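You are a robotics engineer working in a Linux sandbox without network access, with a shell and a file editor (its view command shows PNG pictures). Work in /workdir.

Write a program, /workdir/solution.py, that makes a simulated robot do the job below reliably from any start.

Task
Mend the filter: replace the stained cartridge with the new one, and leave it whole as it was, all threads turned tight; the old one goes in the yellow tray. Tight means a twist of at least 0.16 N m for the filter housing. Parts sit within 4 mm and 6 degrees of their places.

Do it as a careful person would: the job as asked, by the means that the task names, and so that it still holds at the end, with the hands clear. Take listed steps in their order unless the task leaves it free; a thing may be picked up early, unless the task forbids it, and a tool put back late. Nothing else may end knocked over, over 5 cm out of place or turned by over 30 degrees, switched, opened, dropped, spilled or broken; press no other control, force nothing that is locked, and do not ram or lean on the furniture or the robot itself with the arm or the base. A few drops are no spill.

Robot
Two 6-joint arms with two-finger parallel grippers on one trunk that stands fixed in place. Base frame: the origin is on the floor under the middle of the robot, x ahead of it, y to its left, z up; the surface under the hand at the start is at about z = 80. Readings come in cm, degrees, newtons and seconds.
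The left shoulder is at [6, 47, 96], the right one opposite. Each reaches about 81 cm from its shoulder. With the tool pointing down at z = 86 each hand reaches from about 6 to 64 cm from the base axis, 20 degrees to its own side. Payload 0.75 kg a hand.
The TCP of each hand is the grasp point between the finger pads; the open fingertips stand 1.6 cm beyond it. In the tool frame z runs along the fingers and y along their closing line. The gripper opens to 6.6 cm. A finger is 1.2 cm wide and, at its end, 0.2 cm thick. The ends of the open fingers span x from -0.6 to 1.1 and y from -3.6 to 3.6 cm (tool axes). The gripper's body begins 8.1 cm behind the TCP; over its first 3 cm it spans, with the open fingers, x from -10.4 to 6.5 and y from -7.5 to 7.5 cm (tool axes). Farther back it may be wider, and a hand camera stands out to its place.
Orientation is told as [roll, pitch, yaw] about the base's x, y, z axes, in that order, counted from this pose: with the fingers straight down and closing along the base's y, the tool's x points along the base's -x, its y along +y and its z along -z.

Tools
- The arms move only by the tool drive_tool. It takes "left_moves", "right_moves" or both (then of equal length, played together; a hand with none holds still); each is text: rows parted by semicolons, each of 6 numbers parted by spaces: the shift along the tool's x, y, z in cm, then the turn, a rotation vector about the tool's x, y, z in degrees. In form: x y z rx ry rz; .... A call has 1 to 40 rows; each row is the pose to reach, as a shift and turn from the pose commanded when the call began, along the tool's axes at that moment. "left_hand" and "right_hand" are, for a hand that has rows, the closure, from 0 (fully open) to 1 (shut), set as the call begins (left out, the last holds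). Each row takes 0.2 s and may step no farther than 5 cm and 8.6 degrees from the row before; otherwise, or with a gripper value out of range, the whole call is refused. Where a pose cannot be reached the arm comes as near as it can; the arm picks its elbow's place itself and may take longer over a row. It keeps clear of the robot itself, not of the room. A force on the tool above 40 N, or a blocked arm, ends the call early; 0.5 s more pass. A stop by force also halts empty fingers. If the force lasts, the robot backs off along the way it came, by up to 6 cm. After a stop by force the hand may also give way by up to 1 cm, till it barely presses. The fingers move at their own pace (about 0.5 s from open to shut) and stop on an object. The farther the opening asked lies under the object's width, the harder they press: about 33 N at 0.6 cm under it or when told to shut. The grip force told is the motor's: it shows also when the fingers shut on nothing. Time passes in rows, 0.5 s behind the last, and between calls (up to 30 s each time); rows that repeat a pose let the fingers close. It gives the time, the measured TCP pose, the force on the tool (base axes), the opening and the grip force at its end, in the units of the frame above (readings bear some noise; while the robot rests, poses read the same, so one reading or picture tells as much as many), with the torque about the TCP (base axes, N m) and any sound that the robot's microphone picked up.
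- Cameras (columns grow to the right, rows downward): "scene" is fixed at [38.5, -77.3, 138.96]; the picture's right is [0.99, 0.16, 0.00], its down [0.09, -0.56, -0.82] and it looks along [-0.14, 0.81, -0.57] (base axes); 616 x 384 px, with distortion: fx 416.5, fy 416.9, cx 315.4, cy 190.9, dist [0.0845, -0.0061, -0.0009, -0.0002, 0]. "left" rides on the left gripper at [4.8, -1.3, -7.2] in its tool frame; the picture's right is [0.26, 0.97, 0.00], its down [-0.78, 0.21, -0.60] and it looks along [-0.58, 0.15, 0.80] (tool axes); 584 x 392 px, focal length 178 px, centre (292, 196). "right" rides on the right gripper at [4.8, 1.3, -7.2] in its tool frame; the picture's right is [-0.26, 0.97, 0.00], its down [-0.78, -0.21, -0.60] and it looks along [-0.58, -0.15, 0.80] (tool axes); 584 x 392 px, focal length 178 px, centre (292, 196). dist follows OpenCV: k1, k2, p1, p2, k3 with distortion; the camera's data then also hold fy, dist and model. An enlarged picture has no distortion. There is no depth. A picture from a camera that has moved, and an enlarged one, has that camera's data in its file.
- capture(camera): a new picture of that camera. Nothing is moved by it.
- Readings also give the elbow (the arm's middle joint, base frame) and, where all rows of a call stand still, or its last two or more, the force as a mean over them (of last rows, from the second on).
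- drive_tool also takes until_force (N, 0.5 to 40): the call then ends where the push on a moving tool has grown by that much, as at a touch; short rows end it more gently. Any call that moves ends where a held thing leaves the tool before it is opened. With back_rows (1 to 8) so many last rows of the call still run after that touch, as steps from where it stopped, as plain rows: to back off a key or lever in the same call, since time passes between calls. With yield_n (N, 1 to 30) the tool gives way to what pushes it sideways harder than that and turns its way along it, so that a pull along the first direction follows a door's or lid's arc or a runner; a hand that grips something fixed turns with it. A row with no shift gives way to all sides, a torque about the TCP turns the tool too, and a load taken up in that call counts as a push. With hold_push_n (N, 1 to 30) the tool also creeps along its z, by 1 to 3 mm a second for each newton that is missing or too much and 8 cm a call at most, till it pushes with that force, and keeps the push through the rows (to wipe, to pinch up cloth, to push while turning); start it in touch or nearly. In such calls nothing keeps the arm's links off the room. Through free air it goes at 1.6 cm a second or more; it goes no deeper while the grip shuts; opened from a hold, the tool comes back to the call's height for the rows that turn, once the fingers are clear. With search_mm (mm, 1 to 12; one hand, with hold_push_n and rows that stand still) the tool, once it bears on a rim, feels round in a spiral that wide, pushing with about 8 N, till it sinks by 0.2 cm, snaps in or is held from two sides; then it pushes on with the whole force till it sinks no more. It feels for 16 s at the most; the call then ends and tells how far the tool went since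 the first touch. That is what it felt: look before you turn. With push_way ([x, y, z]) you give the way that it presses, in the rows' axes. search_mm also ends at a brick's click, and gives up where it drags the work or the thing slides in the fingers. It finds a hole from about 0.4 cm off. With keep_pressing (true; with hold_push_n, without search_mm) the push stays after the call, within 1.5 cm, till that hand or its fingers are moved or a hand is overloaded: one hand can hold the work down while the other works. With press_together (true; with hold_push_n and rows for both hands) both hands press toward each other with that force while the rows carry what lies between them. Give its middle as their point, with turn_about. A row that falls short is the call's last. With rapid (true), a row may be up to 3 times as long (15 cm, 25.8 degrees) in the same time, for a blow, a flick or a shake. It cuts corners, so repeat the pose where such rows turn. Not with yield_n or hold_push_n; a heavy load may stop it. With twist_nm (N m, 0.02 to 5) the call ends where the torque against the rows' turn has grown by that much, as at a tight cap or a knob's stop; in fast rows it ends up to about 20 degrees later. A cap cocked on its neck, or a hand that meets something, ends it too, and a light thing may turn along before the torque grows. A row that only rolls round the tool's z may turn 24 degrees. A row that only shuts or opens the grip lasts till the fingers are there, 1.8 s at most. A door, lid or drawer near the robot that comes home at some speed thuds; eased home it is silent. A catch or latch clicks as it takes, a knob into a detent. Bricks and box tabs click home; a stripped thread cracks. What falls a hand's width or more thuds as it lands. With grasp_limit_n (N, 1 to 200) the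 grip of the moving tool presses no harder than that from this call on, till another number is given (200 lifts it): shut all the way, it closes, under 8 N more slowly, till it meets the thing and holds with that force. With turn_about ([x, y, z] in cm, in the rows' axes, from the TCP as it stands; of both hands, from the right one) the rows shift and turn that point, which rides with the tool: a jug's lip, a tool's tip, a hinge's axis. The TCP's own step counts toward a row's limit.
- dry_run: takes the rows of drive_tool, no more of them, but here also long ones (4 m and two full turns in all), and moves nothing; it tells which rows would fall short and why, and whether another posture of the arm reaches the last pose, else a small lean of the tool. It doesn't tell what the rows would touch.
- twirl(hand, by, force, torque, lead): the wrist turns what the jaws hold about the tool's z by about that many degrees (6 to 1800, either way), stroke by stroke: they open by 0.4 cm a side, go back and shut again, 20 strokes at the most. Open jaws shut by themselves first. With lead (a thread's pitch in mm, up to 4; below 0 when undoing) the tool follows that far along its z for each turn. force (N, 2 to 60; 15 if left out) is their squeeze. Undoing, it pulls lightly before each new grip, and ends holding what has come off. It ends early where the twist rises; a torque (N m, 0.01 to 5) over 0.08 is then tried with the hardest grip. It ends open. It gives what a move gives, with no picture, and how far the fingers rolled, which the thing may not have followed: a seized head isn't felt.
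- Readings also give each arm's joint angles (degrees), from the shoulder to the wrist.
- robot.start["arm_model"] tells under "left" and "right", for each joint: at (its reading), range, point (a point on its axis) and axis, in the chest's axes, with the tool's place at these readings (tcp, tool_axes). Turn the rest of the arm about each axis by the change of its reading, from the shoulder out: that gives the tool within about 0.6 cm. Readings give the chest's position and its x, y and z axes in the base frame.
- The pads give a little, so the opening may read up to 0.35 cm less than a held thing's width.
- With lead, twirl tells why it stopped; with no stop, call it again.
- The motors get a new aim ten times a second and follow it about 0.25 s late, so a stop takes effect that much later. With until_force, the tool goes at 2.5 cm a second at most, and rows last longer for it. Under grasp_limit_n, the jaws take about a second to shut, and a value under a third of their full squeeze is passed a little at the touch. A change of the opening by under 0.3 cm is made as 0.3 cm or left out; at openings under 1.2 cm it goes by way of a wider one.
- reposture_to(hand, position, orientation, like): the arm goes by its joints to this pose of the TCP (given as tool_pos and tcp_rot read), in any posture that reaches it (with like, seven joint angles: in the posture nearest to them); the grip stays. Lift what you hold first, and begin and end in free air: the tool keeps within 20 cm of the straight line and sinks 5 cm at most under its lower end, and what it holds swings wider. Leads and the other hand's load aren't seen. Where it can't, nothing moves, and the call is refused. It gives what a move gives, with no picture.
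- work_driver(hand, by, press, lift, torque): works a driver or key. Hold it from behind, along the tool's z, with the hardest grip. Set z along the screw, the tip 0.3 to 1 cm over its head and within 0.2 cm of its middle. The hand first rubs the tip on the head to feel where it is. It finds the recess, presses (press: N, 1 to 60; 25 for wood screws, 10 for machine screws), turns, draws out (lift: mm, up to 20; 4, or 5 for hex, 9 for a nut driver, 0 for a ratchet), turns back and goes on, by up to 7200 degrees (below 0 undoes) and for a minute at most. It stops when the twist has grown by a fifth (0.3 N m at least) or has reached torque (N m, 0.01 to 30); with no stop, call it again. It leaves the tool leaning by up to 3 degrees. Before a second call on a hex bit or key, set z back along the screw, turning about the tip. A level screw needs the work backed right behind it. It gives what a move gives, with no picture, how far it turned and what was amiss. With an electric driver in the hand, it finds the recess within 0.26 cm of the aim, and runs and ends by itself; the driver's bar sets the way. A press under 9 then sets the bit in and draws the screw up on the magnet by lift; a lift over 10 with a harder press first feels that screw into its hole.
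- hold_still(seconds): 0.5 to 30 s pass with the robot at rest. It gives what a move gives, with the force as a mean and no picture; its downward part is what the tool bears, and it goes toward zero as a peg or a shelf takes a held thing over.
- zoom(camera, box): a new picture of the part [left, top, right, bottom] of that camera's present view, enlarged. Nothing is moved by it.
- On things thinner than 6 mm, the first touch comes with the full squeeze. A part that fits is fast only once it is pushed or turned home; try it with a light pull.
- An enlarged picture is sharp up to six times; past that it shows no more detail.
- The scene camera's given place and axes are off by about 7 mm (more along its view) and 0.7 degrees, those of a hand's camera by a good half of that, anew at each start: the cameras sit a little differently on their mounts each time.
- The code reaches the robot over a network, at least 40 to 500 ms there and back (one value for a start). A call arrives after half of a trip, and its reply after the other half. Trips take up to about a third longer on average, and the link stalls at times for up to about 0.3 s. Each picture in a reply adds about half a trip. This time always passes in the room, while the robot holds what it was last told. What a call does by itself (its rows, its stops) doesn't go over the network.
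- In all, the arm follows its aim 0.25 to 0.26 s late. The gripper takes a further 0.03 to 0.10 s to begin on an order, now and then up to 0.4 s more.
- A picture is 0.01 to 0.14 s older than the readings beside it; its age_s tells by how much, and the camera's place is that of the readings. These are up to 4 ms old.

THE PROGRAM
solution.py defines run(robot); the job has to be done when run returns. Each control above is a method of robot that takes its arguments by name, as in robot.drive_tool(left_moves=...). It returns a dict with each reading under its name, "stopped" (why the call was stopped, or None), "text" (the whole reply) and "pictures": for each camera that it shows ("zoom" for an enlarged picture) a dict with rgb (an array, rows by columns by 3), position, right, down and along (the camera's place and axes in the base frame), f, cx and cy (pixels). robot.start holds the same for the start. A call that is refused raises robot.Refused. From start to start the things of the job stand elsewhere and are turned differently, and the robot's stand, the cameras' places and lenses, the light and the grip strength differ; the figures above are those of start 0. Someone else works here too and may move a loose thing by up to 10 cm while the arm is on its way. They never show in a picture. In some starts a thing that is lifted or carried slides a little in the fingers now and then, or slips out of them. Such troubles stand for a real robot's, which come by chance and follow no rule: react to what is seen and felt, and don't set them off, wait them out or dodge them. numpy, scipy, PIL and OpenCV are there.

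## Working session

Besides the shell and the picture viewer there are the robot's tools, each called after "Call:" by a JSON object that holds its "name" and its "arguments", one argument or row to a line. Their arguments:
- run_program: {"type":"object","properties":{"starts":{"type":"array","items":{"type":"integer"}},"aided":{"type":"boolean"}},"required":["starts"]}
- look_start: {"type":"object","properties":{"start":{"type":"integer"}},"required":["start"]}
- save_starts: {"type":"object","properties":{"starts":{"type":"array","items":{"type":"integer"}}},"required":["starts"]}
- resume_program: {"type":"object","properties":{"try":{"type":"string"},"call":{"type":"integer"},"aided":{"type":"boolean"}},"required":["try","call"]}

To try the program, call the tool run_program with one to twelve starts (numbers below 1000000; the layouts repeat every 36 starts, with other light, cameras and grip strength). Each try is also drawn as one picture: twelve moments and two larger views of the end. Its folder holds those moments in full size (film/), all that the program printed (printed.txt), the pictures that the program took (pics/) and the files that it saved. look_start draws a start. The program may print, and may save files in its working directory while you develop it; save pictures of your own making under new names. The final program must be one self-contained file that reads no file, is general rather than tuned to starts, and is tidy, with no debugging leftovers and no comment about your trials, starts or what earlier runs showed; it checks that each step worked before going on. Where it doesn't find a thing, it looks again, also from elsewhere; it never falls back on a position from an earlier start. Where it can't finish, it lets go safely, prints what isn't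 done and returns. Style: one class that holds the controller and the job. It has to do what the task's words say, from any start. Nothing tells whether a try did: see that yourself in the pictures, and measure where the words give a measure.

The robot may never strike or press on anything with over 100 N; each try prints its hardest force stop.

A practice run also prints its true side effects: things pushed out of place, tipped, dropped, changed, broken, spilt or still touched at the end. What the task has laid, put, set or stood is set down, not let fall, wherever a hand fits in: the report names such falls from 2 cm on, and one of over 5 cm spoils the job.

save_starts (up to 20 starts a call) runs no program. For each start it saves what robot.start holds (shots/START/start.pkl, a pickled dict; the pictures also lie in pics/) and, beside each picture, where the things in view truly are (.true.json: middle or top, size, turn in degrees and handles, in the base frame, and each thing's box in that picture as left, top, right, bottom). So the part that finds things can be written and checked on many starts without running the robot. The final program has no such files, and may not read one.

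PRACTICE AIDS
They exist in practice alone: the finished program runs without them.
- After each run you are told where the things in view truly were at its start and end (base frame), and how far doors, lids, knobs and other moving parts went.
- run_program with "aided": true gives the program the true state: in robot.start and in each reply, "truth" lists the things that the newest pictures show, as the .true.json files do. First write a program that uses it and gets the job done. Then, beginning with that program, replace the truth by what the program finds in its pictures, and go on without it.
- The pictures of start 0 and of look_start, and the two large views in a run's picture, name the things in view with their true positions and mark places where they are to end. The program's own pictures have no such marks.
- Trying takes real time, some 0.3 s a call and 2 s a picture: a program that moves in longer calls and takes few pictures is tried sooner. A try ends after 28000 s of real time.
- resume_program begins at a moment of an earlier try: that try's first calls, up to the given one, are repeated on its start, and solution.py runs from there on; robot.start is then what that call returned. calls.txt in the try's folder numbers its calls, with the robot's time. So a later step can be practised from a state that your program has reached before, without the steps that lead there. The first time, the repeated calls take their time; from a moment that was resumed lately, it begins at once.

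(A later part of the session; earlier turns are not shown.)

```bash
cd /workdir; cat src/a_geom.py src/b_shape.py
```

```text
"""Replace the cartridge of a counter-top water filter with two light, compliant arms."""
from contextlib import suppress
from itertools import product
from types import SimpleNamespace

import cv2
import numpy as np
from scipy.optimize import least_squares
from scipy.spatial.transform import Rotation

# Lengths are in cm and angles in degrees. A pose is a pair (position, rotation matrix).
COUNTER = 80.0
UP = np.array([0.0, 0.0, 1.0])
MIDDLE = np.array([40.0, 0.0, COUNTER])
TOOL_DOWN = np.diag([-1.0, 1.0, -1.0])
UPRIGHT = np.eye(3)
OPEN = 6.6
PAD_DEPTH = 0.7

# A lying part is taken at a share of its length, with a grip (side, lean); the first four can stand it up.
SIDE_GRIP = 0.55
SIDE_GRIPS = [(1, -35), (1, -22), (-1, 45), (-1, 25), (1, 0), (-1, 0), (1, 25), (1, 45)]

# The filter: its heights, its thread, and its base as upright posts (x, y, radius, top) in the plate's frame.
PLATE_TOP = COUNTER + 3.0
SPIGOT_TOP = COUNTER + 5.8
TRAY_FLOOR = COUNTER + 0.4
KNOB = 13.1
KNOB_WIDTH = 4.1
THREAD_PITCH = 0.3
THREAD_LENGTH = 0.6
TIGHT = 0.44  # N m as read from the motors, whose friction is in it
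BASE_POSTS = np.array([[0.0, 0.0, 2.6, SPIGOT_TOP], [0.0, 0.0, 6.0, PLATE_TOP], [0.0, -4.3, 6.0, PLATE_TOP],
                       *[[x, y, 1.0, COUNTER + 14.1] for x, y in ((3.0, -7.5), (3.5, -10.0), (4.0, -12.5))]])

# Moving about: the room kept round a carried part, and the heights that clear the things on the counter.
ROOM = 2.5
CLUTTER_TOP = COUNTER + 10.0
CARRY_HEIGHT = COUNTER + 16.5
TRAVEL_HEIGHT = COUNTER + 21.0

# The joints that move, a first guess of how far each trails its aim going down and going up, and its doubt.
JOINTS = [0, 1, 3, 4, 5, 6]
LAG = np.array([[-0.24, -1.5, -1.1, -0.16, -0.14, -0.3], [0.24, -0.2, -0.1, 0.16, 0.14, 0.3]])
LAG_DOUBT = np.array([0.17, 0.8, 0.6, 0.2, 0.2, 0.2])
BENT_ELBOW = 30.0
JOINT_GRAIN = np.array([0.06, 0.08, 0.1, 0.2, 0.2, 0.3])

# A part counts as found where the shares of its outline that two views show add up to this.
PROOF = 1.05

# The chart is a top view of the counter's grain; its rows run along x, its columns along y.
CELL = 0.125
CHART_ORIGIN = np.array([18.0, -55.0])
CHART_SHAPE = (496, 920)


# ---------------------------------------------------------------- geometry

def turn(vector):
    return Rotation.from_rotvec(np.radians(vector)).as_matrix()


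def turn_vector(rotation):
    return np.degrees(Rotation.from_matrix(rotation).as_rotvec())


def unit(vector):
    return vector / np.linalg.norm(vector, axis=-1, keepdims=True)


def join(outer, inner):
    return outer[0] + outer[1] @ inner[0], outer[1] @ inner[1]


def between(outer, pose):
    """The pose as told in the frame of another."""
    return outer[1].T @ (pose[0] - outer[0]), outer[1].T @ pose[1]


def raised(pose, by):
    return pose[0] + by * UP, pose[1]


def upright(pose):
    return pose[1][2, 2] > 0.8


def straightened(pose):
    return pose[0], turn(np.degrees(np.cross(pose[1][:, 2], UP))) @ pose[1]


def cheapest(ways):
    return min(ways, key=lambda way: way[0], default=(np.inf, None))


def leaning(heading, lean):
    """Tool axes with the fingers leaning out of the vertical toward a heading, closing line level."""
    return turn([0, 0, heading]) @ turn([0, -lean, 0]) @ TOOL_DOWN


def make_view(picture, on_hand):
    axes = np.array([picture['right'], picture['down'], picture['along']], float).T
    dist = picture.get('dist')
    return SimpleNamespace(
        rgb=np.asarray(picture['rgb']), pos=np.array(picture['position'], float),
        rot=Rotation.from_matrix(axes).as_matrix(),
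        f=np.array([picture['f'], picture.get('fy') or picture['f']]),
        centre=np.array([picture['cx'], picture['cy']]) - 0.5,
        dist=None if dist is None else np.array(dist, float), on_hand=on_hand, hidden=(), tints={})


def posed(view, pos, rot):
    return SimpleNamespace(**{**vars(view), 'pos': pos, 'rot': rot})


def nudged(view, step):
    return posed(view, view.pos + step[:3], turn(step[3:6]) @ view.rot)


def rescaled(view, scale):
    return posed(view, MIDDLE + (view.pos - MIDDLE) * scale, view.rot)


def project(view, points):
    """Pixels of points; what lies behind the camera lands far outside the picture."""
    local = (points - view.pos) @ view.rot
    flat = np.clip(local[..., :2] / np.maximum(local[..., 2:], 1e-3), -9, 9)
    if view.dist is not None:
        k1, k2, p1, p2, k3 = view.dist
        x, y = flat[..., 0], flat[..., 1]
        r2 = np.minimum(x * x + y * y, 2.0)
        gain = 1 + r2 * (k1 + r2 * (k2 + r2 * k3))
        flat = np.stack([x * gain + 2 * p1 * x * y + p2 * (r2 + 2 * x * x),
                         y * gain + 2 * p2 * x * y + p1 * (r2 + 2 * y * y)], -1)
    return flat * view.f + view.centre


def rays(view, pixels):
    flat = (np.asarray(pixels, float) - view.centre) / view.f
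    if view.dist is not None:
        flat = cv2.undistortPoints(flat.reshape(-1, 1, 2), np.eye(3), view.dist).reshape(flat.shape)
    return unit(np.concatenate([flat, np.ones_like(flat[..., :1])], -1) @ view.rot.T)


def on_level(view, pixels, height=COUNTER):
    way = rays(view, pixels)
    return view.pos + way * (height - view.pos[2]) / np.minimum(way[..., 2:], -1e-3)


def in_picture(view, pixels, margin=1):
    rows, cols = view.rgb.shape[:2]
    return ((pixels >= margin) & (pixels <= [cols - 1 - margin, rows - 1 - margin])).all(-1)


def sample(image, pixels):
    grid = np.asarray(pixels, np.float32)
    values = cv2.remap(image, grid.reshape(len(grid), -1, 2), None, cv2.INTER_LINEAR,
                       borderMode=cv2.BORDER_REPLICATE)
    return values.reshape(grid.shape[:-1] + image.shape[2:])


def blur(image, sigma):
    return cv2.GaussianBlur(image, (0, 0), sigma)


# ---------------------------------------------------------------- where a camera truly is

def cell_points(cells, height=COUNTER):
    flat = CHART_ORIGIN + CELL * np.asarray(cells, float)
    return np.concatenate([flat, np.full_like(flat[..., :1], height)], -1)


CHART_POINTS = cell_points(np.moveaxis(np.indices(CHART_SHAPE), 0, -1))


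def grain(view):
    """The counter's grain as this view shows it from above, and how sharp it is in each cell."""
    pixels = project(view, CHART_POINTS).astype(np.float32)
    a, b = np.gradient(pixels, axis=(0, 1))
    area = np.abs(a[..., 0] * b[..., 1] - a[..., 1] * b[..., 0])
    sharp = area / (np.sqrt((a * a + b * b).sum(-1)) + 1e-6) * in_picture(view, pixels)
    light = np.log(cv2.cvtColor(view.rgb, cv2.COLOR_RGB2GRAY).astype(np.float32) + 12)
    top = sample(blur(light, 0.5), pixels)
    band = blur(top, 0.8) - blur(top, 3.5)
    return band / np.sqrt(blur(band * band, 6) + 0.03 ** 2), np.where(sharp > 0.16, sharp, 0)


def match_grain(view, chart, reach, most=220):
    """Pixels of the view and the points of the chart whose grain they show."""
    top, sharp = grain(view)
    half, reach = 14, int(reach / CELL)
    side = 2 * half + 1
    usable = cv2.erode(sharp, np.ones((side - 6, side - 6), np.uint8), borderValue=0)
    usable *= cv2.blur((np.abs(top) > 0.45).astype(np.float32), (side, side)) > 0.3
    usable[:half], usable[-half:], usable[:, :half], usable[:, -half:] = 0, 0, 0, 0
    cells = np.argwhere(usable[::12, ::12] > 0) * 12
    luck = np.random.default_rng(0).random(len(cells))
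    cells = cells[np.argsort(luck / np.minimum(usable[tuple(cells.T)], 1) ** 1.5)[:most]]
    padded = np.pad(chart, half + reach)
    seen, found = [], []
    for i, j in cells:
        score = cv2.matchTemplate(padded[i:i + side + 2 * reach, j:j + side + 2 * reach],
                                  top[i - half:i + half + 1, j - half:j + half + 1], cv2.TM_CCOEFF_NORMED)
        _, best, _, (v, u) = cv2.minMaxLoc(score)
        if best > 0.42 and 0 < u < 2 * reach and 0 < v < 2 * reach:
            peak = [0.5 * (lo - hi) / (lo + hi - 2 * best - 1e-9)
                    for lo, hi in (score[[u - 1, u + 1], v], score[u, [v - 1, v + 1]])]
            seen.append((i, j))
            found.append(np.array([i + u - reach, j + v - reach]) + peak)
    if not seen:
        return np.zeros((0, 2)), np.zeros((0, 3))
    return project(view, cell_points(seen)), cell_points(found)


def agreeing_turn(view, pixels, points):
    """The turn of the camera that most matches agree on, and which ones these are."""
    seen, wanted = rays(view, pixels), unit(points - view.pos)
    best, agree = np.eye(3), np.zeros(len(seen), bool)
    for pair in np.random.default_rng(0).integers(len(seen), size=(150, 2)):
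        left, _, right = np.linalg.svd(wanted[pair].T @ seen[pair])
        rotation = left @ np.diag([1, 1, np.linalg.det(left @ right)]) @ right
        near = np.linalg.norm(seen @ rotation.T - wanted, axis=1) < 0.02
        if np.trace(rotation) > 2.94 and near.sum() > agree.sum():
            best, agree = rotation, near
    return best, agree


def locate(view, chart, lost):
    """The view at the pose where it fits the chart, or None if it shows too little of the counter."""
    for span in ((5.0, 1.2, 0.5) if lost else (1.0, 0.5)):
        pixels, points = match_grain(view, chart, span)
        if len(pixels) < 8:
            return None
        guess, rough = view, span > 2
        if rough:
            rotation, agree = agreeing_turn(view, pixels, points)
            if agree.sum() < 6:
                return None
            guess, pixels, points = posed(view, view.pos, rotation @ view.rot), pixels[agree], points[agree]
        trust = np.repeat([1.0, 0.05] if rough else [0.2, 0.05] if lost else [2.0, 1.0], 3)

        def misfit(step):
            return np.r_[(project(nudged(guess, step), points) - pixels).ravel(), step * trust]

        fit = least_squares(misfit, np.zeros(6), loss='cauchy', f_scale=1.0 if rough else 0.4)
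        view = nudged(guess, fit.x)
    view.spread = 0.3 * np.sqrt(np.diag(np.linalg.inv(fit.jac.T @ fit.jac)))
    good = np.linalg.norm(fit.fun[:-6].reshape(-1, 2), axis=1) < 0.8
    return view if good.sum() >= max(15, len(good) / 3) else None


def draw_chart(views):
    total, weight = np.zeros((2,) + CHART_SHAPE, np.float32)
    for view in views:
        top, sharp = grain(view)
        busy = np.clip(cv2.blur((np.abs(top) > 0.45).astype(np.float32), (11, 11)) * 2, 0, 1)
        share = np.minimum(sharp, 1) ** 2 * busy ** 3
        total += share * top
        weight += share
    return total / (weight + 0.01)


def adjust(views, given, spreads):
    """Move all views together till they agree on a flat counter, staying near their given poses."""
    links = []
    for b, fixed in enumerate(views):
        chart = draw_chart([fixed])
        for a in range(b):
            pixels, points = match_grain(views[a], chart, 1.0, 120)
            if len(pixels) >= 12:
                links.append((a, b, pixels, project(fixed, points)))

    def misfit(steps):
        moved = [nudged(view, step) for view, step in zip(views, steps.reshape(-1, 6))]
        errors = [(on_level(moved[a], here) - on_level(moved[b], there))[:, :2].ravel() / 0.05
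                  for a, b, here, there in links]
        errors = [np.sign(e) * np.sqrt(np.log1p(e * e)) for e in errors]
        priors = [np.r_[(view.pos - start.pos) / spread[0], turn_vector(view.rot @ start.rot.T) / spread[1]]
                  for view, start, spread in zip(moved, given, spreads)]
        return np.concatenate(errors + priors)

    steps = least_squares(misfit, np.zeros(6 * len(views)), max_nfev=40).x.reshape(-1, 6)
    return [nudged(view, step) for view, step in zip(views, steps)]


# ---------------------------------------------------------------- finding the parts

def lathe(*profile):
    """Surface points of a round piece, from (radius, height) pairs."""
    angles = np.radians(np.arange(0, 360, 5))
    return np.array([[r * np.cos(a), r * np.sin(a), z] for r, z in profile for a in angles])


def slab(xs, ys, corner, *heights):
    """Surface points of a flat piece with rounded corners."""
    angles = np.radians(np.arange(2.5, 360, 5))
    x, y = np.cos(angles), np.sin(angles)
    x = corner * x + np.where(x < 0, xs[0] + corner, xs[1] - corner)
    y = corner * y + np.where(y < 0, ys[0] + corner, ys[1] - corner)
    return np.concatenate([np.c_[x, y, np.full(len(x), z)] for z in heights])


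def make_part(name, colour, pieces, marks, freedom, **sizes):
    """marks (height, radius inside, radius outside) tell the part from what is around it; freedom is as in fit_part."""
    points = np.concatenate(pieces)
    return SimpleNamespace(name=name, colour=colour, pieces=pieces, marks=marks, freedom=freedom, pose=None,
                           points=points[::6], top=points[:, 2].max(), radius=np.linalg.norm(points[:, :2], axis=1).max(), **sizes)


def make_parts():
    """The parts of the job. Each has its origin under its middle; the plate's is at the foot of the boss."""
    candle = lathe((2.05, 1.2), *[(2.05 * np.cos(a), 8.05 + 1.15 * np.sin(a)) for a in np.radians(range(0, 91, 10))])
    candle_marks = [(z, 1.2, 2.7) for z in (2.0, 4.0, 6.0, 7.6)]
    candle_sizes = dict(grip=5.4, depth=PAD_DEPTH, shoulder=9.2, width=4.0, rest=1.2)
    housing = [lathe((3.06, 0), (3.06, 1.9)), lathe((2.96, 10.95), (2.96, 11.6), (2.2, 11.8)),
               lathe((2.1, 11.8), (2.1, 13.7), (1.9, 14))]
    standing = [1.5, 1.5, 0.5, 0.01, 0.01, 0.01]
    return (
        make_part('housing', 'blue', housing, [(1.0, 2.5, 3.8), (11.3, 2.0, 3.6), (13.0, 1.2, 3.6)], standing,
                  grip=10.6, depth=-0.9, shoulder=11.8, width=5.75, rest=0.0),
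        make_part('stained cartridge', 'brown', [candle], candle_marks, standing, **candle_sizes),
        make_part('new cartridge', 'white', [lathe((2.18, 0), (2.18, 1.2)), candle], candle_marks, standing, **candle_sizes),
        make_part('tray', 'yellow', [np.r_[slab((-5.8, 5.8), (-4.55, 4.55), 1.5, 0.0), slab((-6.75, 6.75), (-5.5, 5.5), 1.8, 2.15)]], [(1.5, 4.0, 8.5)],
                  [1.5, 1.5, 0.01, 0.01, 0.01, 20]),
        make_part('boss', 'white', [lathe((2.6, 0), (2.6, 1.0), (2.5, 1.2))], [(0.8, 1.9, 3.3)],
                  [1.5, 1.5, 0.01, 0.01, 0.01, 0.01]),
        make_part('plate', 'white', [slab((-5.2, 5.2), (-9.5, 5.5), 1.2, 0.0)], [], [0.01] * 5 + [20]))


def along(part, share):
    """The point on a part's axis at a share of its height."""
    return part.pose[0] + share * part.top * part.pose[1][:, 2]


def summit(part):
    return (part.pose[0] + part.points @ part.pose[1].T)[:, 2].max()


def lying(azimuth):
    return turn([0, 0, azimuth]) @ turn([0, 90, 0])


def reversed_ends(part):
    return along(part, 1.0), part.pose[1] @ turn([0, 180, 0])


def tint(view, colour):
    """How much each pixel has of a colour: about 1 on the part and about 0 around it."""
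    if colour not in view.tints:
        r, g, b = np.moveaxis(view.rgb.astype(np.float32), -1, 0)
        if colour == 'blue':
            value = np.minimum((b - r) / (b + r + 20) / 0.45, (b - g) / (b + g + 20) / 0.17 + 0.1)
        elif colour == 'brown':
            value = (r - g) / (r + g + 20) / 0.2
        elif colour == 'yellow':
            value = np.minimum((r - b) / (r + b + 20) / 0.45, (2 * g - r - b) / (r + g + 20) / 0.17)
        else:
            least, most = np.min([r, g, b], 0), np.max([r, g, b], 0)
            value = np.log((np.clip(3 * least - 1.3 * most, 0, least) + 25) / 95) / 0.7
        view.tints[colour] = value
    return view.tints[colour]


def outline(pieces, pose, view):
    """Points on a part's outline (in its own frame) and their outward directions in the picture."""
    hulls, rims = [], []
    for piece in pieces:
        pixels = project(view, pose[0] + piece @ pose[1].T).astype(np.float32)
        order = cv2.convexHull(pixels, returnPoints=False)[:, 0]
        hulls.append(pixels[order])
        rims.append(piece[np.r_[order, order[0]]])
    hulls += [cv2.convexHull(project(view, corners).astype(np.float32)) for corners in view.hidden]
    points, normals = [], []
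    for k, rim in enumerate(rims):
        flat = project(view, pose[0] + rim @ pose[1].T)
        way = np.r_[0, np.cumsum(np.linalg.norm(np.diff(rim, axis=0), axis=1))]
        at = np.arange(0.1, way[-1], 0.25)
        spots = np.stack([np.interp(at, way, column) for column in rim.T], -1)
        along = unit(np.diff(flat, axis=0) + 1e-9)[np.searchsorted(way, at) - 1]
        pixels = project(view, pose[0] + spots @ pose[1].T)
        keep = in_picture(view, pixels, 4)
        for other in hulls[:k] + hulls[k + 1:]:
            keep &= np.array([cv2.pointPolygonTest(other, tuple(p), True) for p in pixels]) < -2
        points.append(spots[keep])
        normals.append(along[keep, ::-1] * [1, -1])
    return np.concatenate(points), np.concatenate(normals)


def find_edges(view, colour, pixels, normals, per_cm, reach):
    """For each pixel of an outline, how far out from it the colour ends, and whether it does.

    A white part in the shade may be darker than the plate behind it, so it is told by its light, smooth surface."""
    image, step = tint(view, colour), max(0.5, per_cm * 0.015)
    half = int(reach * per_cm / step) + 7
    offsets = np.arange(-half, half + 1) * step
    lines = pixels[:, None] + normals[:, None] * offsets[:, None]
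    sideways = (normals[:, ::-1] * [1, -1])[:, None] * per_cm
    profile = np.mean([sample(image, lines + sideways * s) for s in np.linspace(-0.25, 0.25, 7)], 0)
    taps = np.arange(-7, 8) * np.exp(-np.arange(-7, 8) ** 2 / 12.5)
    fall = cv2.filter2D(profile, -1, -taps[None] / taps[8:].sum(), borderType=cv2.BORDER_REPLICATE)
    if colour == 'white':
        fall = np.where(profile - np.abs(fall) / 2 > 0, np.abs(fall), fall)
    best = np.argmax((np.minimum(fall, 0.5 + 0.2 * fall) * (1 - 0.5 * (offsets / offsets[-1]) ** 2))[:, 1:-1], 1) + 1
    lo, mid, hi = (fall[np.arange(len(best)), best + k] for k in (-1, 0, 1))
    gaps = offsets[best] + step * np.clip(0.5 * (lo - hi) / (lo + hi - 2 * mid - 1e-9), -1, 1)
    if colour != 'white':
        return gaps, mid > 0.2
    inside = pixels + normals * (gaps[:, None] - 1.5 - 0.25 * per_cm)
    surface = sample(blur(image, 0.8), inside[:, None] + sideways * np.linspace(-0.4, 0.4, 5)[:, None])
    return gaps, (mid > 0.08 + 2 * np.abs(np.diff(surface, 2)).mean(1)) & (surface.mean(1) > -0.3)


def fit_part(part, pose, views, freedom, reach=0.8, frame=None):
    """Lay a part's outline on the views. Gives its pose and, per view, the share of the outline found.

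    freedom says how far the pose may plausibly be off: three shifts and three turns, in base axes or a frame's.
    Each view may also show the outline a little shifted and swollen."""
    freedom, frame = np.array(freedom, float), frame or (pose[0] + part.top / 2 * pose[1][:, 2], UPRIGHT)
    state = np.zeros(6 + 3 * len(views))

    def moved(by):
        return join(join(frame, (by[:3] * freedom[:3], turn(by[3:] * freedom[3:]))), between(frame, pose))

    for span in (reach, reach * 0.7, reach * 0.4, 0.2, 0.12):
        poses = [moved(state[:6] + by) for by in np.eye(7, 6, -1) * 0.01]
        rows, totals = [np.zeros((0, len(state) + 2))], np.ones(len(views))
        for k, view in enumerate(views):
            points, normals = outline(part.pieces, poses[0], view)
            if len(points) < 15:
                continue
            pixels = np.array([project(view, pos + points @ rot.T) for pos, rot in poses])
            sight = poses[0][0] + poses[0][1] @ points.mean(0) - view.pos
            per_cm = view.f[0] / max(sight @ view.rot[:, 2], 3.0)
            doubt = 0.04 + 0.5 * sight @ sight / 60 ** 2 if view.on_hand else 0.08
            slopes = np.zeros((len(points), len(state)))
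            slopes[:, :6] = ((pixels[1:] - pixels[0]) * normals).sum(-1).T / 0.01
            slopes[:, 6 + 3 * k:9 + 3 * k] = np.c_[normals * doubt, np.full(len(points), 0.04)] * per_cm
            expected = pixels[0] + normals * (slopes[:, 6:] @ state[6:])[:, None]
            gaps, found = find_edges(view, part.colour, expected, normals, per_cm, span)
            noise, totals[k] = 0.03 * per_cm + 0.25, len(points)
            rows.append(np.c_[slopes / noise, gaps / noise, np.full(len(points), k)][found])
        rows, step = np.concatenate(rows), np.zeros(len(state))
        slopes, gaps, scale = rows[:, :-2], rows[:, -2], max(1.0, span / 0.15)
        for _ in range(10):
            weighted = slopes.T * 0.15 / (scale ** 2 + (gaps - slopes @ step) ** 2)
            step = np.linalg.solve(weighted @ slopes + np.eye(len(state)), weighted @ gaps - state)
        state += step
    close = np.abs(gaps - slopes @ step) < 2
    return moved(state[:6]), np.bincount(rows[close, -1].astype(int), minlength=len(views)) / totals


def likely_places(part, views, stances, count=6):
    """Poses anywhere on the counter where the views show most of the part's colour; stances are (height, axes)."""
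    found = []
    for height, axes in stances:
        feet = CHART_POINTS[::4, ::4] + (height - COUNTER) * UP
        score = np.zeros(feet.shape[:2], np.float32)
        for view in views:
            image = tint(view, part.colour)
            image = np.maximum(image, np.percentile(image, 60))
            for level, inside, outside in part.marks:
                middles = feet + level * axes[:, 2]
                across = unit(np.cross(middles - view.pos, axes[:, 2]))
                centre = project(view, middles)
                aside = project(view, middles + across) - centre
                a, b, c, d = (sample(image, centre + aside * r) for r in (-inside, inside, -outside, outside))
                score += np.clip(np.minimum(a, b) - np.maximum(c, d), 0, 0.5) * in_picture(view, centre)
        score = blur(score, 1.0)
        for cell in np.argwhere((score == cv2.dilate(score, np.ones((9, 9)))) & (score > 0.4 * score.max())):
            found.append((score[tuple(cell)], (feet[tuple(cell)], axes)))
    return [pose for _, pose in sorted(found, key=lambda item: -item[0])[:count]]


def bare_counter(views):
    """For each cell of the chart, the distance to the nearest place where no two views agree on flat grain."""
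    grains = []
    for top, sharp in map(grain, views):
        fine = np.clip(top - blur(top, 2), -0.8, 0.8) * (sharp > 0)
        grains.append(fine / np.sqrt(blur(fine * fine, 5) + 0.04))
    agree = np.max([blur(a * b, 5) for k, a in enumerate(grains) for b in grains[:k]], 0)
    return cv2.distanceTransform(cv2.medianBlur((agree > 0.45).astype(np.uint8), 11), cv2.DIST_L2, 5) * CELL


def room_at(bare, points):
    return sample(bare, ((np.asarray(points)[..., :2] - CHART_ORIGIN) / CELL)[..., ::-1])
```

```bash
cd /workdir; cat src/c_arm.py; cat build.sh; cat dev_tail.py
```

```text
# ---------------------------------------------------------------- the arms

def make_arm(start, hand):
    """An arm's chain of joints, and what is learnt about it on the way."""
    model = start['arm_model'][hand]
    chest = np.array(start['chest position'], float)
    places = np.array(model['point'])[JOINTS] + chest
    tcp = np.array(model['tcp']) + chest
    camera = make_view(start['pictures'][hand], True)
    return SimpleNamespace(
        hand=hand, at=np.array(model['at'])[JOINTS], axes=unit(np.array(model['axis'])[JOINTS]), places=places,
        home=(tcp, Rotation.from_matrix(np.array(model['tool_axes']).T).as_matrix()), shoulder=places[1],
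        lengths=np.linalg.norm(np.diff([places[1], places[2], places[4], tcp], axis=0), axis=1),
        mount=between(read_pose(start, hand), (camera.pos, camera.rot)), camera=None,
        errors=np.zeros(19), fixes=[], lag=LAG,
        camera_at=None, angles=None, aim=None, width=OPEN, twist=0.0, load=None, hold=None, origin=None)


def read_pose(reply, hand):
    rotation = Rotation.from_euler('xyz', reply[hand + '_tcp_rot'], degrees=True).as_matrix()
    return np.array(reply[hand + '_tool_pos'], float), rotation @ TOOL_DOWN


def chain(arm, angles):
    """The tool's pose as the motors tell it, and how it changes with each joint."""
    rot, shift, axes, places = np.eye(3), np.zeros(3), [], []
    for axis, place, step in zip(arm.axes, arm.places, turn(arm.axes * (angles - arm.at)[:, None])):
        axes.append(rot @ axis)
        places.append(rot @ place + shift)
        shift, rot = shift + rot @ (place - step @ place), rot @ step
    pose = join((shift, rot), arm.home)
    return pose, np.c_[np.radians(np.cross(axes, pose[0] - places)), axes].T


def solve(arm, pose, angles):
    """The joint angles near these at which the motors would tell this pose."""
    weight = np.repeat([1.0, 0.3], 3)
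    for _ in range(20):
        (pos, rot), jacobian = chain(arm, angles)
        error, jacobian = weight * np.r_[pose[0] - pos, turn_vector(pose[1] @ rot.T)], weight[:, None] * jacobian
        if np.abs(error).max() < 1e-3:
            break
        step = np.linalg.solve(jacobian.T @ jacobian + 1e-5 * np.eye(6), jacobian.T @ error)
        angles = angles + step * min(1.0, 20 / np.abs(step).max())
    return angles


def true_tool(arm, angles, errors):
    """errors holds the joints' offsets, the camera's on its mount, and the chart's shift, turn and stretch."""
    pos, rot = chain(arm, angles + errors[:6])[0]
    return join((MIDDLE + errors[12:15], turn(errors[15:18])), ((pos - MIDDLE) * (1 + errors[18] / 100), rot))


def true_camera(arm, angles, errors):
    return join(join(true_tool(arm, angles, errors), arm.mount), (errors[6:9], turn(errors[9:12])))


def off_chart(arm, pose):
    """A pose of the chart in the arm's own frame."""
    pos, rot = between((MIDDLE + arm.errors[12:15], turn(arm.errors[15:18])), pose)
    return MIDDLE + pos / (1 + arm.errors[18] / 100), rot


def wrist(arm, pose):
    return pose[0] - arm.lengths[2] * pose[1][:, 2]


def true_angles(arm, pose, near):
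    """The readings at which the hand is in a pose, or as near to it as it gets with the elbow still bent."""
    pos, rot = off_chart(arm, pose)
    span = wrist(arm, (pos, rot)) - arm.shoulder
    pos = pos - unit(span) * max(0.0, np.linalg.norm(span) - arm.lengths[:2].sum() + 0.25)
    guess = near + arm.errors[:6]
    guess[2] = max(guess[2], BENT_ELBOW)
    return solve(arm, (pos, rot), guess) - arm.errors[:6]


def fix_misfit(arm, errors):
    """How badly these errors explain where the arm's camera was found; the newest fixes count most."""
    gaps = []
    for age, (angles, view) in enumerate(reversed(arm.fixes)):
        pos, rot = true_camera(arm, angles, errors)
        gap = np.r_[view.pos - pos, turn_vector(view.rot @ rot.T)]
        gaps.append(gap / np.hypot(view.spread, np.repeat([0.03, 0.06], 3) * (1 + min(age, 6) / 6)))
    gaps = np.ravel(gaps)
    return np.r_[2 * np.sign(gaps) * np.sqrt(np.log1p(gaps * gaps / 4)) if np.any(arm.errors) else gaps,
                 errors / np.repeat([2.5, 0.35, 0.5, 0.8, 0.6, 0.6], [6, 3, 3, 3, 3, 1])]


def strain(arm, pose):
    """0 for a pose that the arm reaches with ease, 1 and more where it is stretched or its wrist straight or overbent."""
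    upper, fore = arm.lengths[:2]
    pos, rot = off_chart(arm, pose)
    span = wrist(arm, (pos, rot)) - arm.shoulder
    reach = np.linalg.norm(span)
    slope = np.arcsin(span[2] / reach) - np.arccos(min(1.0, (reach ** 2 + fore ** 2 - upper ** 2) / (2 * reach * fore)))
    outward = rot[:2, 2] @ unit(span[:2])
    ahead, below = np.cos(slope) * outward + np.sin(slope) * rot[2, 2], np.sin(slope) * outward - np.cos(slope) * rot[2, 2]
    return max(0.0, (reach - upper - fore + 2.8) / 2, (22 - reach) / 4, (0.55 - below) / 0.25, (-0.3 - ahead) / 0.2)


def finger(width, side, along=(0.0, 1.0)):
    """Corners of a finger in the tool's frame, at shares of the way from its tip to its root."""
    return np.array([[x, side * (width / 2 + y), 1.6 - 6.6 * t] for t in along
                     for x in (-0.6 - 1.4 * t, 1.1 + 1.2 * t) for y in (0.0, 0.3 + 3.7 * t)])


FINGERS = np.concatenate([finger(OPEN, side, np.linspace(0, 1, 6)) for side in (-1, 1)])
PALM = np.array(list(product(np.linspace(-10.4, 6.5, 7), np.linspace(-7.5, 7.5, 6), (-8.1, -11.1))))


def distances(points, posts):
    """How far each point is, seen from above, from each upright post (x, y, radius and top)."""
    return np.linalg.norm(points[:, None, :2] - posts[:, :2], axis=-1) - posts[:, 2]


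def clearance(points, posts):
    return np.maximum(distances(points, posts), points[:, 2:] - posts[:, 3]).min(initial=10.0)


def effort(arm, pose, posts, rise):
    """How unwelcome a pose is, with the one by rise above it: by strain, by the hand's turn and by lack of room."""
    stretch = max(strain(arm, pose), strain(arm, raised(pose, rise)))
    ahead = bearing(arm, pose[0])
    aside = abs(heading_and_lean(pose[1], ahead)[0] - ahead)
    posts = posts[distances(pose[0][None], posts)[0] < 19]
    fingers, palm = (pose[0] + points @ pose[1].T for points in (FINGERS, PALM))
    rooms = clearance(fingers, posts), min(clearance(palm, posts), palm[:, 2].min() - COUNTER)
    return (15 * stretch ** 2 + 1000 * max(0, stretch - 1) + aside / 10 + 30 * max(0, aside - 122)
            + sum(10 * max(0, 3 - room) ** 2 + 100 * max(0, -room) for room in rooms))


def gripping(point, heading, lean, depth=PAD_DEPTH):
    """The tool's pose with a point between the fingers, by depth beyond the TCP."""
    rot = leaning(heading, lean)
    return point - depth * rot[:, 2], rot


def side_grip(part, pose, side, lean):
    """The tool's pose across a part that lies in a pose, heading toward its top (side 1) or its foot (side -1)."""
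    axis = pose[1][:, 2]
    return gripping(pose[0] + SIDE_GRIP * part.top * axis, np.degrees(np.arctan2(side * axis[1], side * axis[0])), lean)


def heading_and_lean(rot, near=0.0):
    heading = np.degrees(np.arctan2(-rot[0, 1], rot[1, 1]))
    return near + (heading - near + 180) % 360 - 180, np.degrees(np.arctan2(-rot[2, 0], -rot[2, 2]))


def bearing(arm, point):
    return np.degrees(np.arctan2(point[1] - arm.shoulder[1], point[0] - arm.shoulder[0]))


def overhead(arm, pose):
    """A pose at travelling height above another, leaning a little more or less if the reach needs that."""
    across = turn([0, 0, bearing(arm, pose[0])])[:, 1]
    poses = [(np.r_[pose[0][:2], TRAVEL_HEIGHT], turn(-more * across) @ pose[1]) for more in (0, 10, -10, 20, -20, 30)]
    return min(poses, key=lambda pose: max(strain(arm, pose), 0.9))


def eased(length):
    """Shares of a way, row by row, that starts and ends gently; length is in rows at full speed."""
    count = int(np.ceil(length * np.pi / 2)) + 1
    return 0.5 - 0.5 * np.cos(np.pi * np.arange(1, count + 1) / count)


def glide(arm, start, end, pace=1.0):
    """Poses from one to another; the hand's heading never passes behind it."""
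    first, last = (heading_and_lean(rot, bearing(arm, pos))[0] for pos, rot in (start, end))
    shift, yaw = end[0] - start[0], (last - first) * UP
    tip = turn_vector(turn(-yaw) @ end[1] @ start[1].T)
    length = max(np.linalg.norm(shift) / 3.0, np.linalg.norm(yaw + tip) / 6.0) / pace
    return [(start[0] + share * shift, turn(share * yaw) @ turn(share * tip) @ start[1]) for share in eased(length)]
#!/bin/bash
cd /workdir
if [ "$1" = final ]; then cat src/[a-z]_*.py > solution.py; else cat src/[a-z]_*.py dev_tail.py $2 > solution.py; fi
python3 -c "import ast;ast.parse(open('/workdir/solution.py').read())" && wc -l solution.py


# ======== development logging (not part of the final file)
import pickle, time, traceback, sys, io
np.set_printoptions(precision=2, suppress=True, linewidth=220)
LOG = open('log.txt', 'w', buffering=1)
NAMES = {'housing': 'filter housing', 'stained cartridge': 'stained cartridge', 'new cartridge': 'cartridge', 'tray': 'yellow tray'}


def log(*a):
    print(*a, file=LOG)


class Spy:
    def __init__(self, robot):
        self.r, self.start, self.Refused, self.n, self.truth, self.last = robot, robot.start, robot.Refused, 0, {}, robot.start
        self.take(robot.start)

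    def take(self, o):
        for t in o.get('truth') or []:
            self.truth[t['name']] = t
        if 'clock' in o:
            self.last = o

    def __getattr__(self, name):
        def call(**k):
            self.n += 1
            o = getattr(self.r, name)(**k)
            self.take(o)
            if o.get('stopped'):
                log('  !! STOP', self.n, o['stopped'])
            for line in o['text'].split('\n'):
                if any(w in line for w in ('sound', 'heard', 'short', 'microphone', 'thud', 'crack', 'click')):
                    log('  !!', self.n, line[:200])
            return o
        return call


class Dev(FilterMender):
    looks = 0
    def tr(self, part):
        t = self.robot.truth.get(NAMES.get(part.name, 'water filter base'))
        return '' if not t else f"T {t['centre'][:2]} z{t['foot_top_z'][0]} yaw{t['yaw']} tilt{t['tilt']}"

    def at(self):
        return f"[{self.robot.n} t{self.robot.last['clock']:.0f}]"

    def measure(self, part, guesses, views, anywhere=False, freedom=None, frame=None):
        pose = super().measure(part, guesses, views, anywhere, freedom, frame); reach = 1.5 if anywhere else 0.8
        fits = FITS[-len(guesses):] if guesses else []
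        best = max(fits, key=lambda f: sum(f[1])) if fits else None
        Dev.looks += 1
        if best:
            log(self.at(), f'm{Dev.looks}', part.name, 'OK' if pose else 'NONE', best[0][0], 'ax', np.degrees(best[0][1][:2, 2]), np.round(best[1], 2), self.tr(part))
        if SAVE:
            vs = [{k: (cv2.imencode('.png', v)[1] if k == 'rgb' else v) for k, v in vars(w).items() if k != 'tints'} for w in views]
            pickle.dump((part.name, guesses, vs, freedom, reach, pose), open(f'm{Dev.looks}.pkl', 'wb'))
        return pose

    def fix(self, arm):
        g = true_camera(arm, arm.angles, arm.errors); n = arm.fixes[-1] if arm.fixes else None
        ok = super().fix(arm); v = arm.camera
        if not ok: log(self.at(), '  fix', arm.hand, 'FAILED')
        else: log(self.at(), '  fix', arm.hand[0], v.pos - g[0], turn_vector(v.rot @ g[1].T), 'sp %.2f' % v.spread[:3].max())
        return ok

    def true_scale(self):
        s = super().true_scale(); log('== scale', round(s, 4)); return s

    def go(self, arm, pose, within=0.1, pace=1.0):
        n = self.robot.n
        super().go(arm, pose, within, pace)
        t = self.tool(arm); o = self.robot.last
        log(self.at(), '  go', arm.hand[0], pose[0], np.round(heading_and_lean(pose[1])), 'n', self.robot.n - n, 'err', t[0] - pose[0], '%.2f' % np.linalg.norm(turn_vector(t[1] @ pose[1].T)), 'F', o[arm.hand + '_force'])

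    def drive(self, arm, poses, free=False, **options):
        super().drive(arm, poses, free, **options)
        if not free:
            t = self.tool(arm); o = self.robot.last
            log(self.at(), '    dr', arm.hand[0], poses[-1][0], 'err', t[0] - poses[-1][0], turn_vector(t[1] @ poses[-1][1].T), 'F', o[arm.hand + '_force'], 'T', o[arm.hand + '_ft_torque'], 'w', arm.width, 'tw %.2f' % arm.twist)

    def jaws(self, arm, closure):
        p = self.tool(arm)[0]
        super().jaws(arm, closure)
        log(self.at(), '  jaws', closure, arm.width, self.robot.last[arm.hand + '_grasp_force'], 'moved', self.tool(arm)[0] - p, 'F', self.robot.last[arm.hand + '_force'], 'T', self.robot.last[arm.hand + '_ft_torque'])

    def choose(self, part, goal):
        arm, lean = super().choose(part, goal)
        log(self.at(), '== choose', part.name, arm.hand, lean, goal(arm, None))
        self.keep()
        return arm, lean

    def plan_rescue(self, part):
        self.keep()
        way = super().plan_rescue(part)
        log(self.at(), '== rescue', part.name, way[0].hand, way[1], round(way[2]), way[3][0], np.round(heading_and_lean(way[3][1])))
        return way

    def take_knob(self):
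        self.keep()
        out = super().take_knob()
        log(self.at(), '== knob', out[0].hand, out[1:])
        return out

    def survey(self):
        super().survey()
        log('== plate yaw', turn_vector(self.plate.pose[1])[2].round(1), 'scene', self.scene.pos - self.robot.start['pictures']['scene']['position'])
        for a in self.arms: log('  ', a.hand, len(a.fixes), a.errors, 'cost', (fix_misfit(a, a.errors) ** 2).sum().round())
        cv2.imwrite('bare.png', np.clip(self.bare * 30 + (self.bare > 0) * 50, 0, 255).astype(np.uint8))

    def keep(self):
        if SAVE:
            pickle.dump({k: v for k, v in vars(self).items() if k not in ('robot', 'transfer')}, open(f'state{self.robot.n}.pkl', 'wb'))


FITS, _fit = [], fit_part
def fit_part(*a, **k):
    FITS.append(_fit(*a, **k))
    return FITS[-1]


SAVE = True
def run(robot):
    job = Dev(Spy(robot))
    try:
        job.run()
    except Exception:
        log(traceback.format_exc()); print(traceback.format_exc()[-600:])
    log('cpu', time.process_time(), 'calls', job.robot.n, 'clock', job.robot.last['clock'])


_print = print
def print(*a, **k):
    if 'file' not in k and sys.exc_info()[0]:
        log(traceback.format_exc())
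    _print(*a, **k)
```

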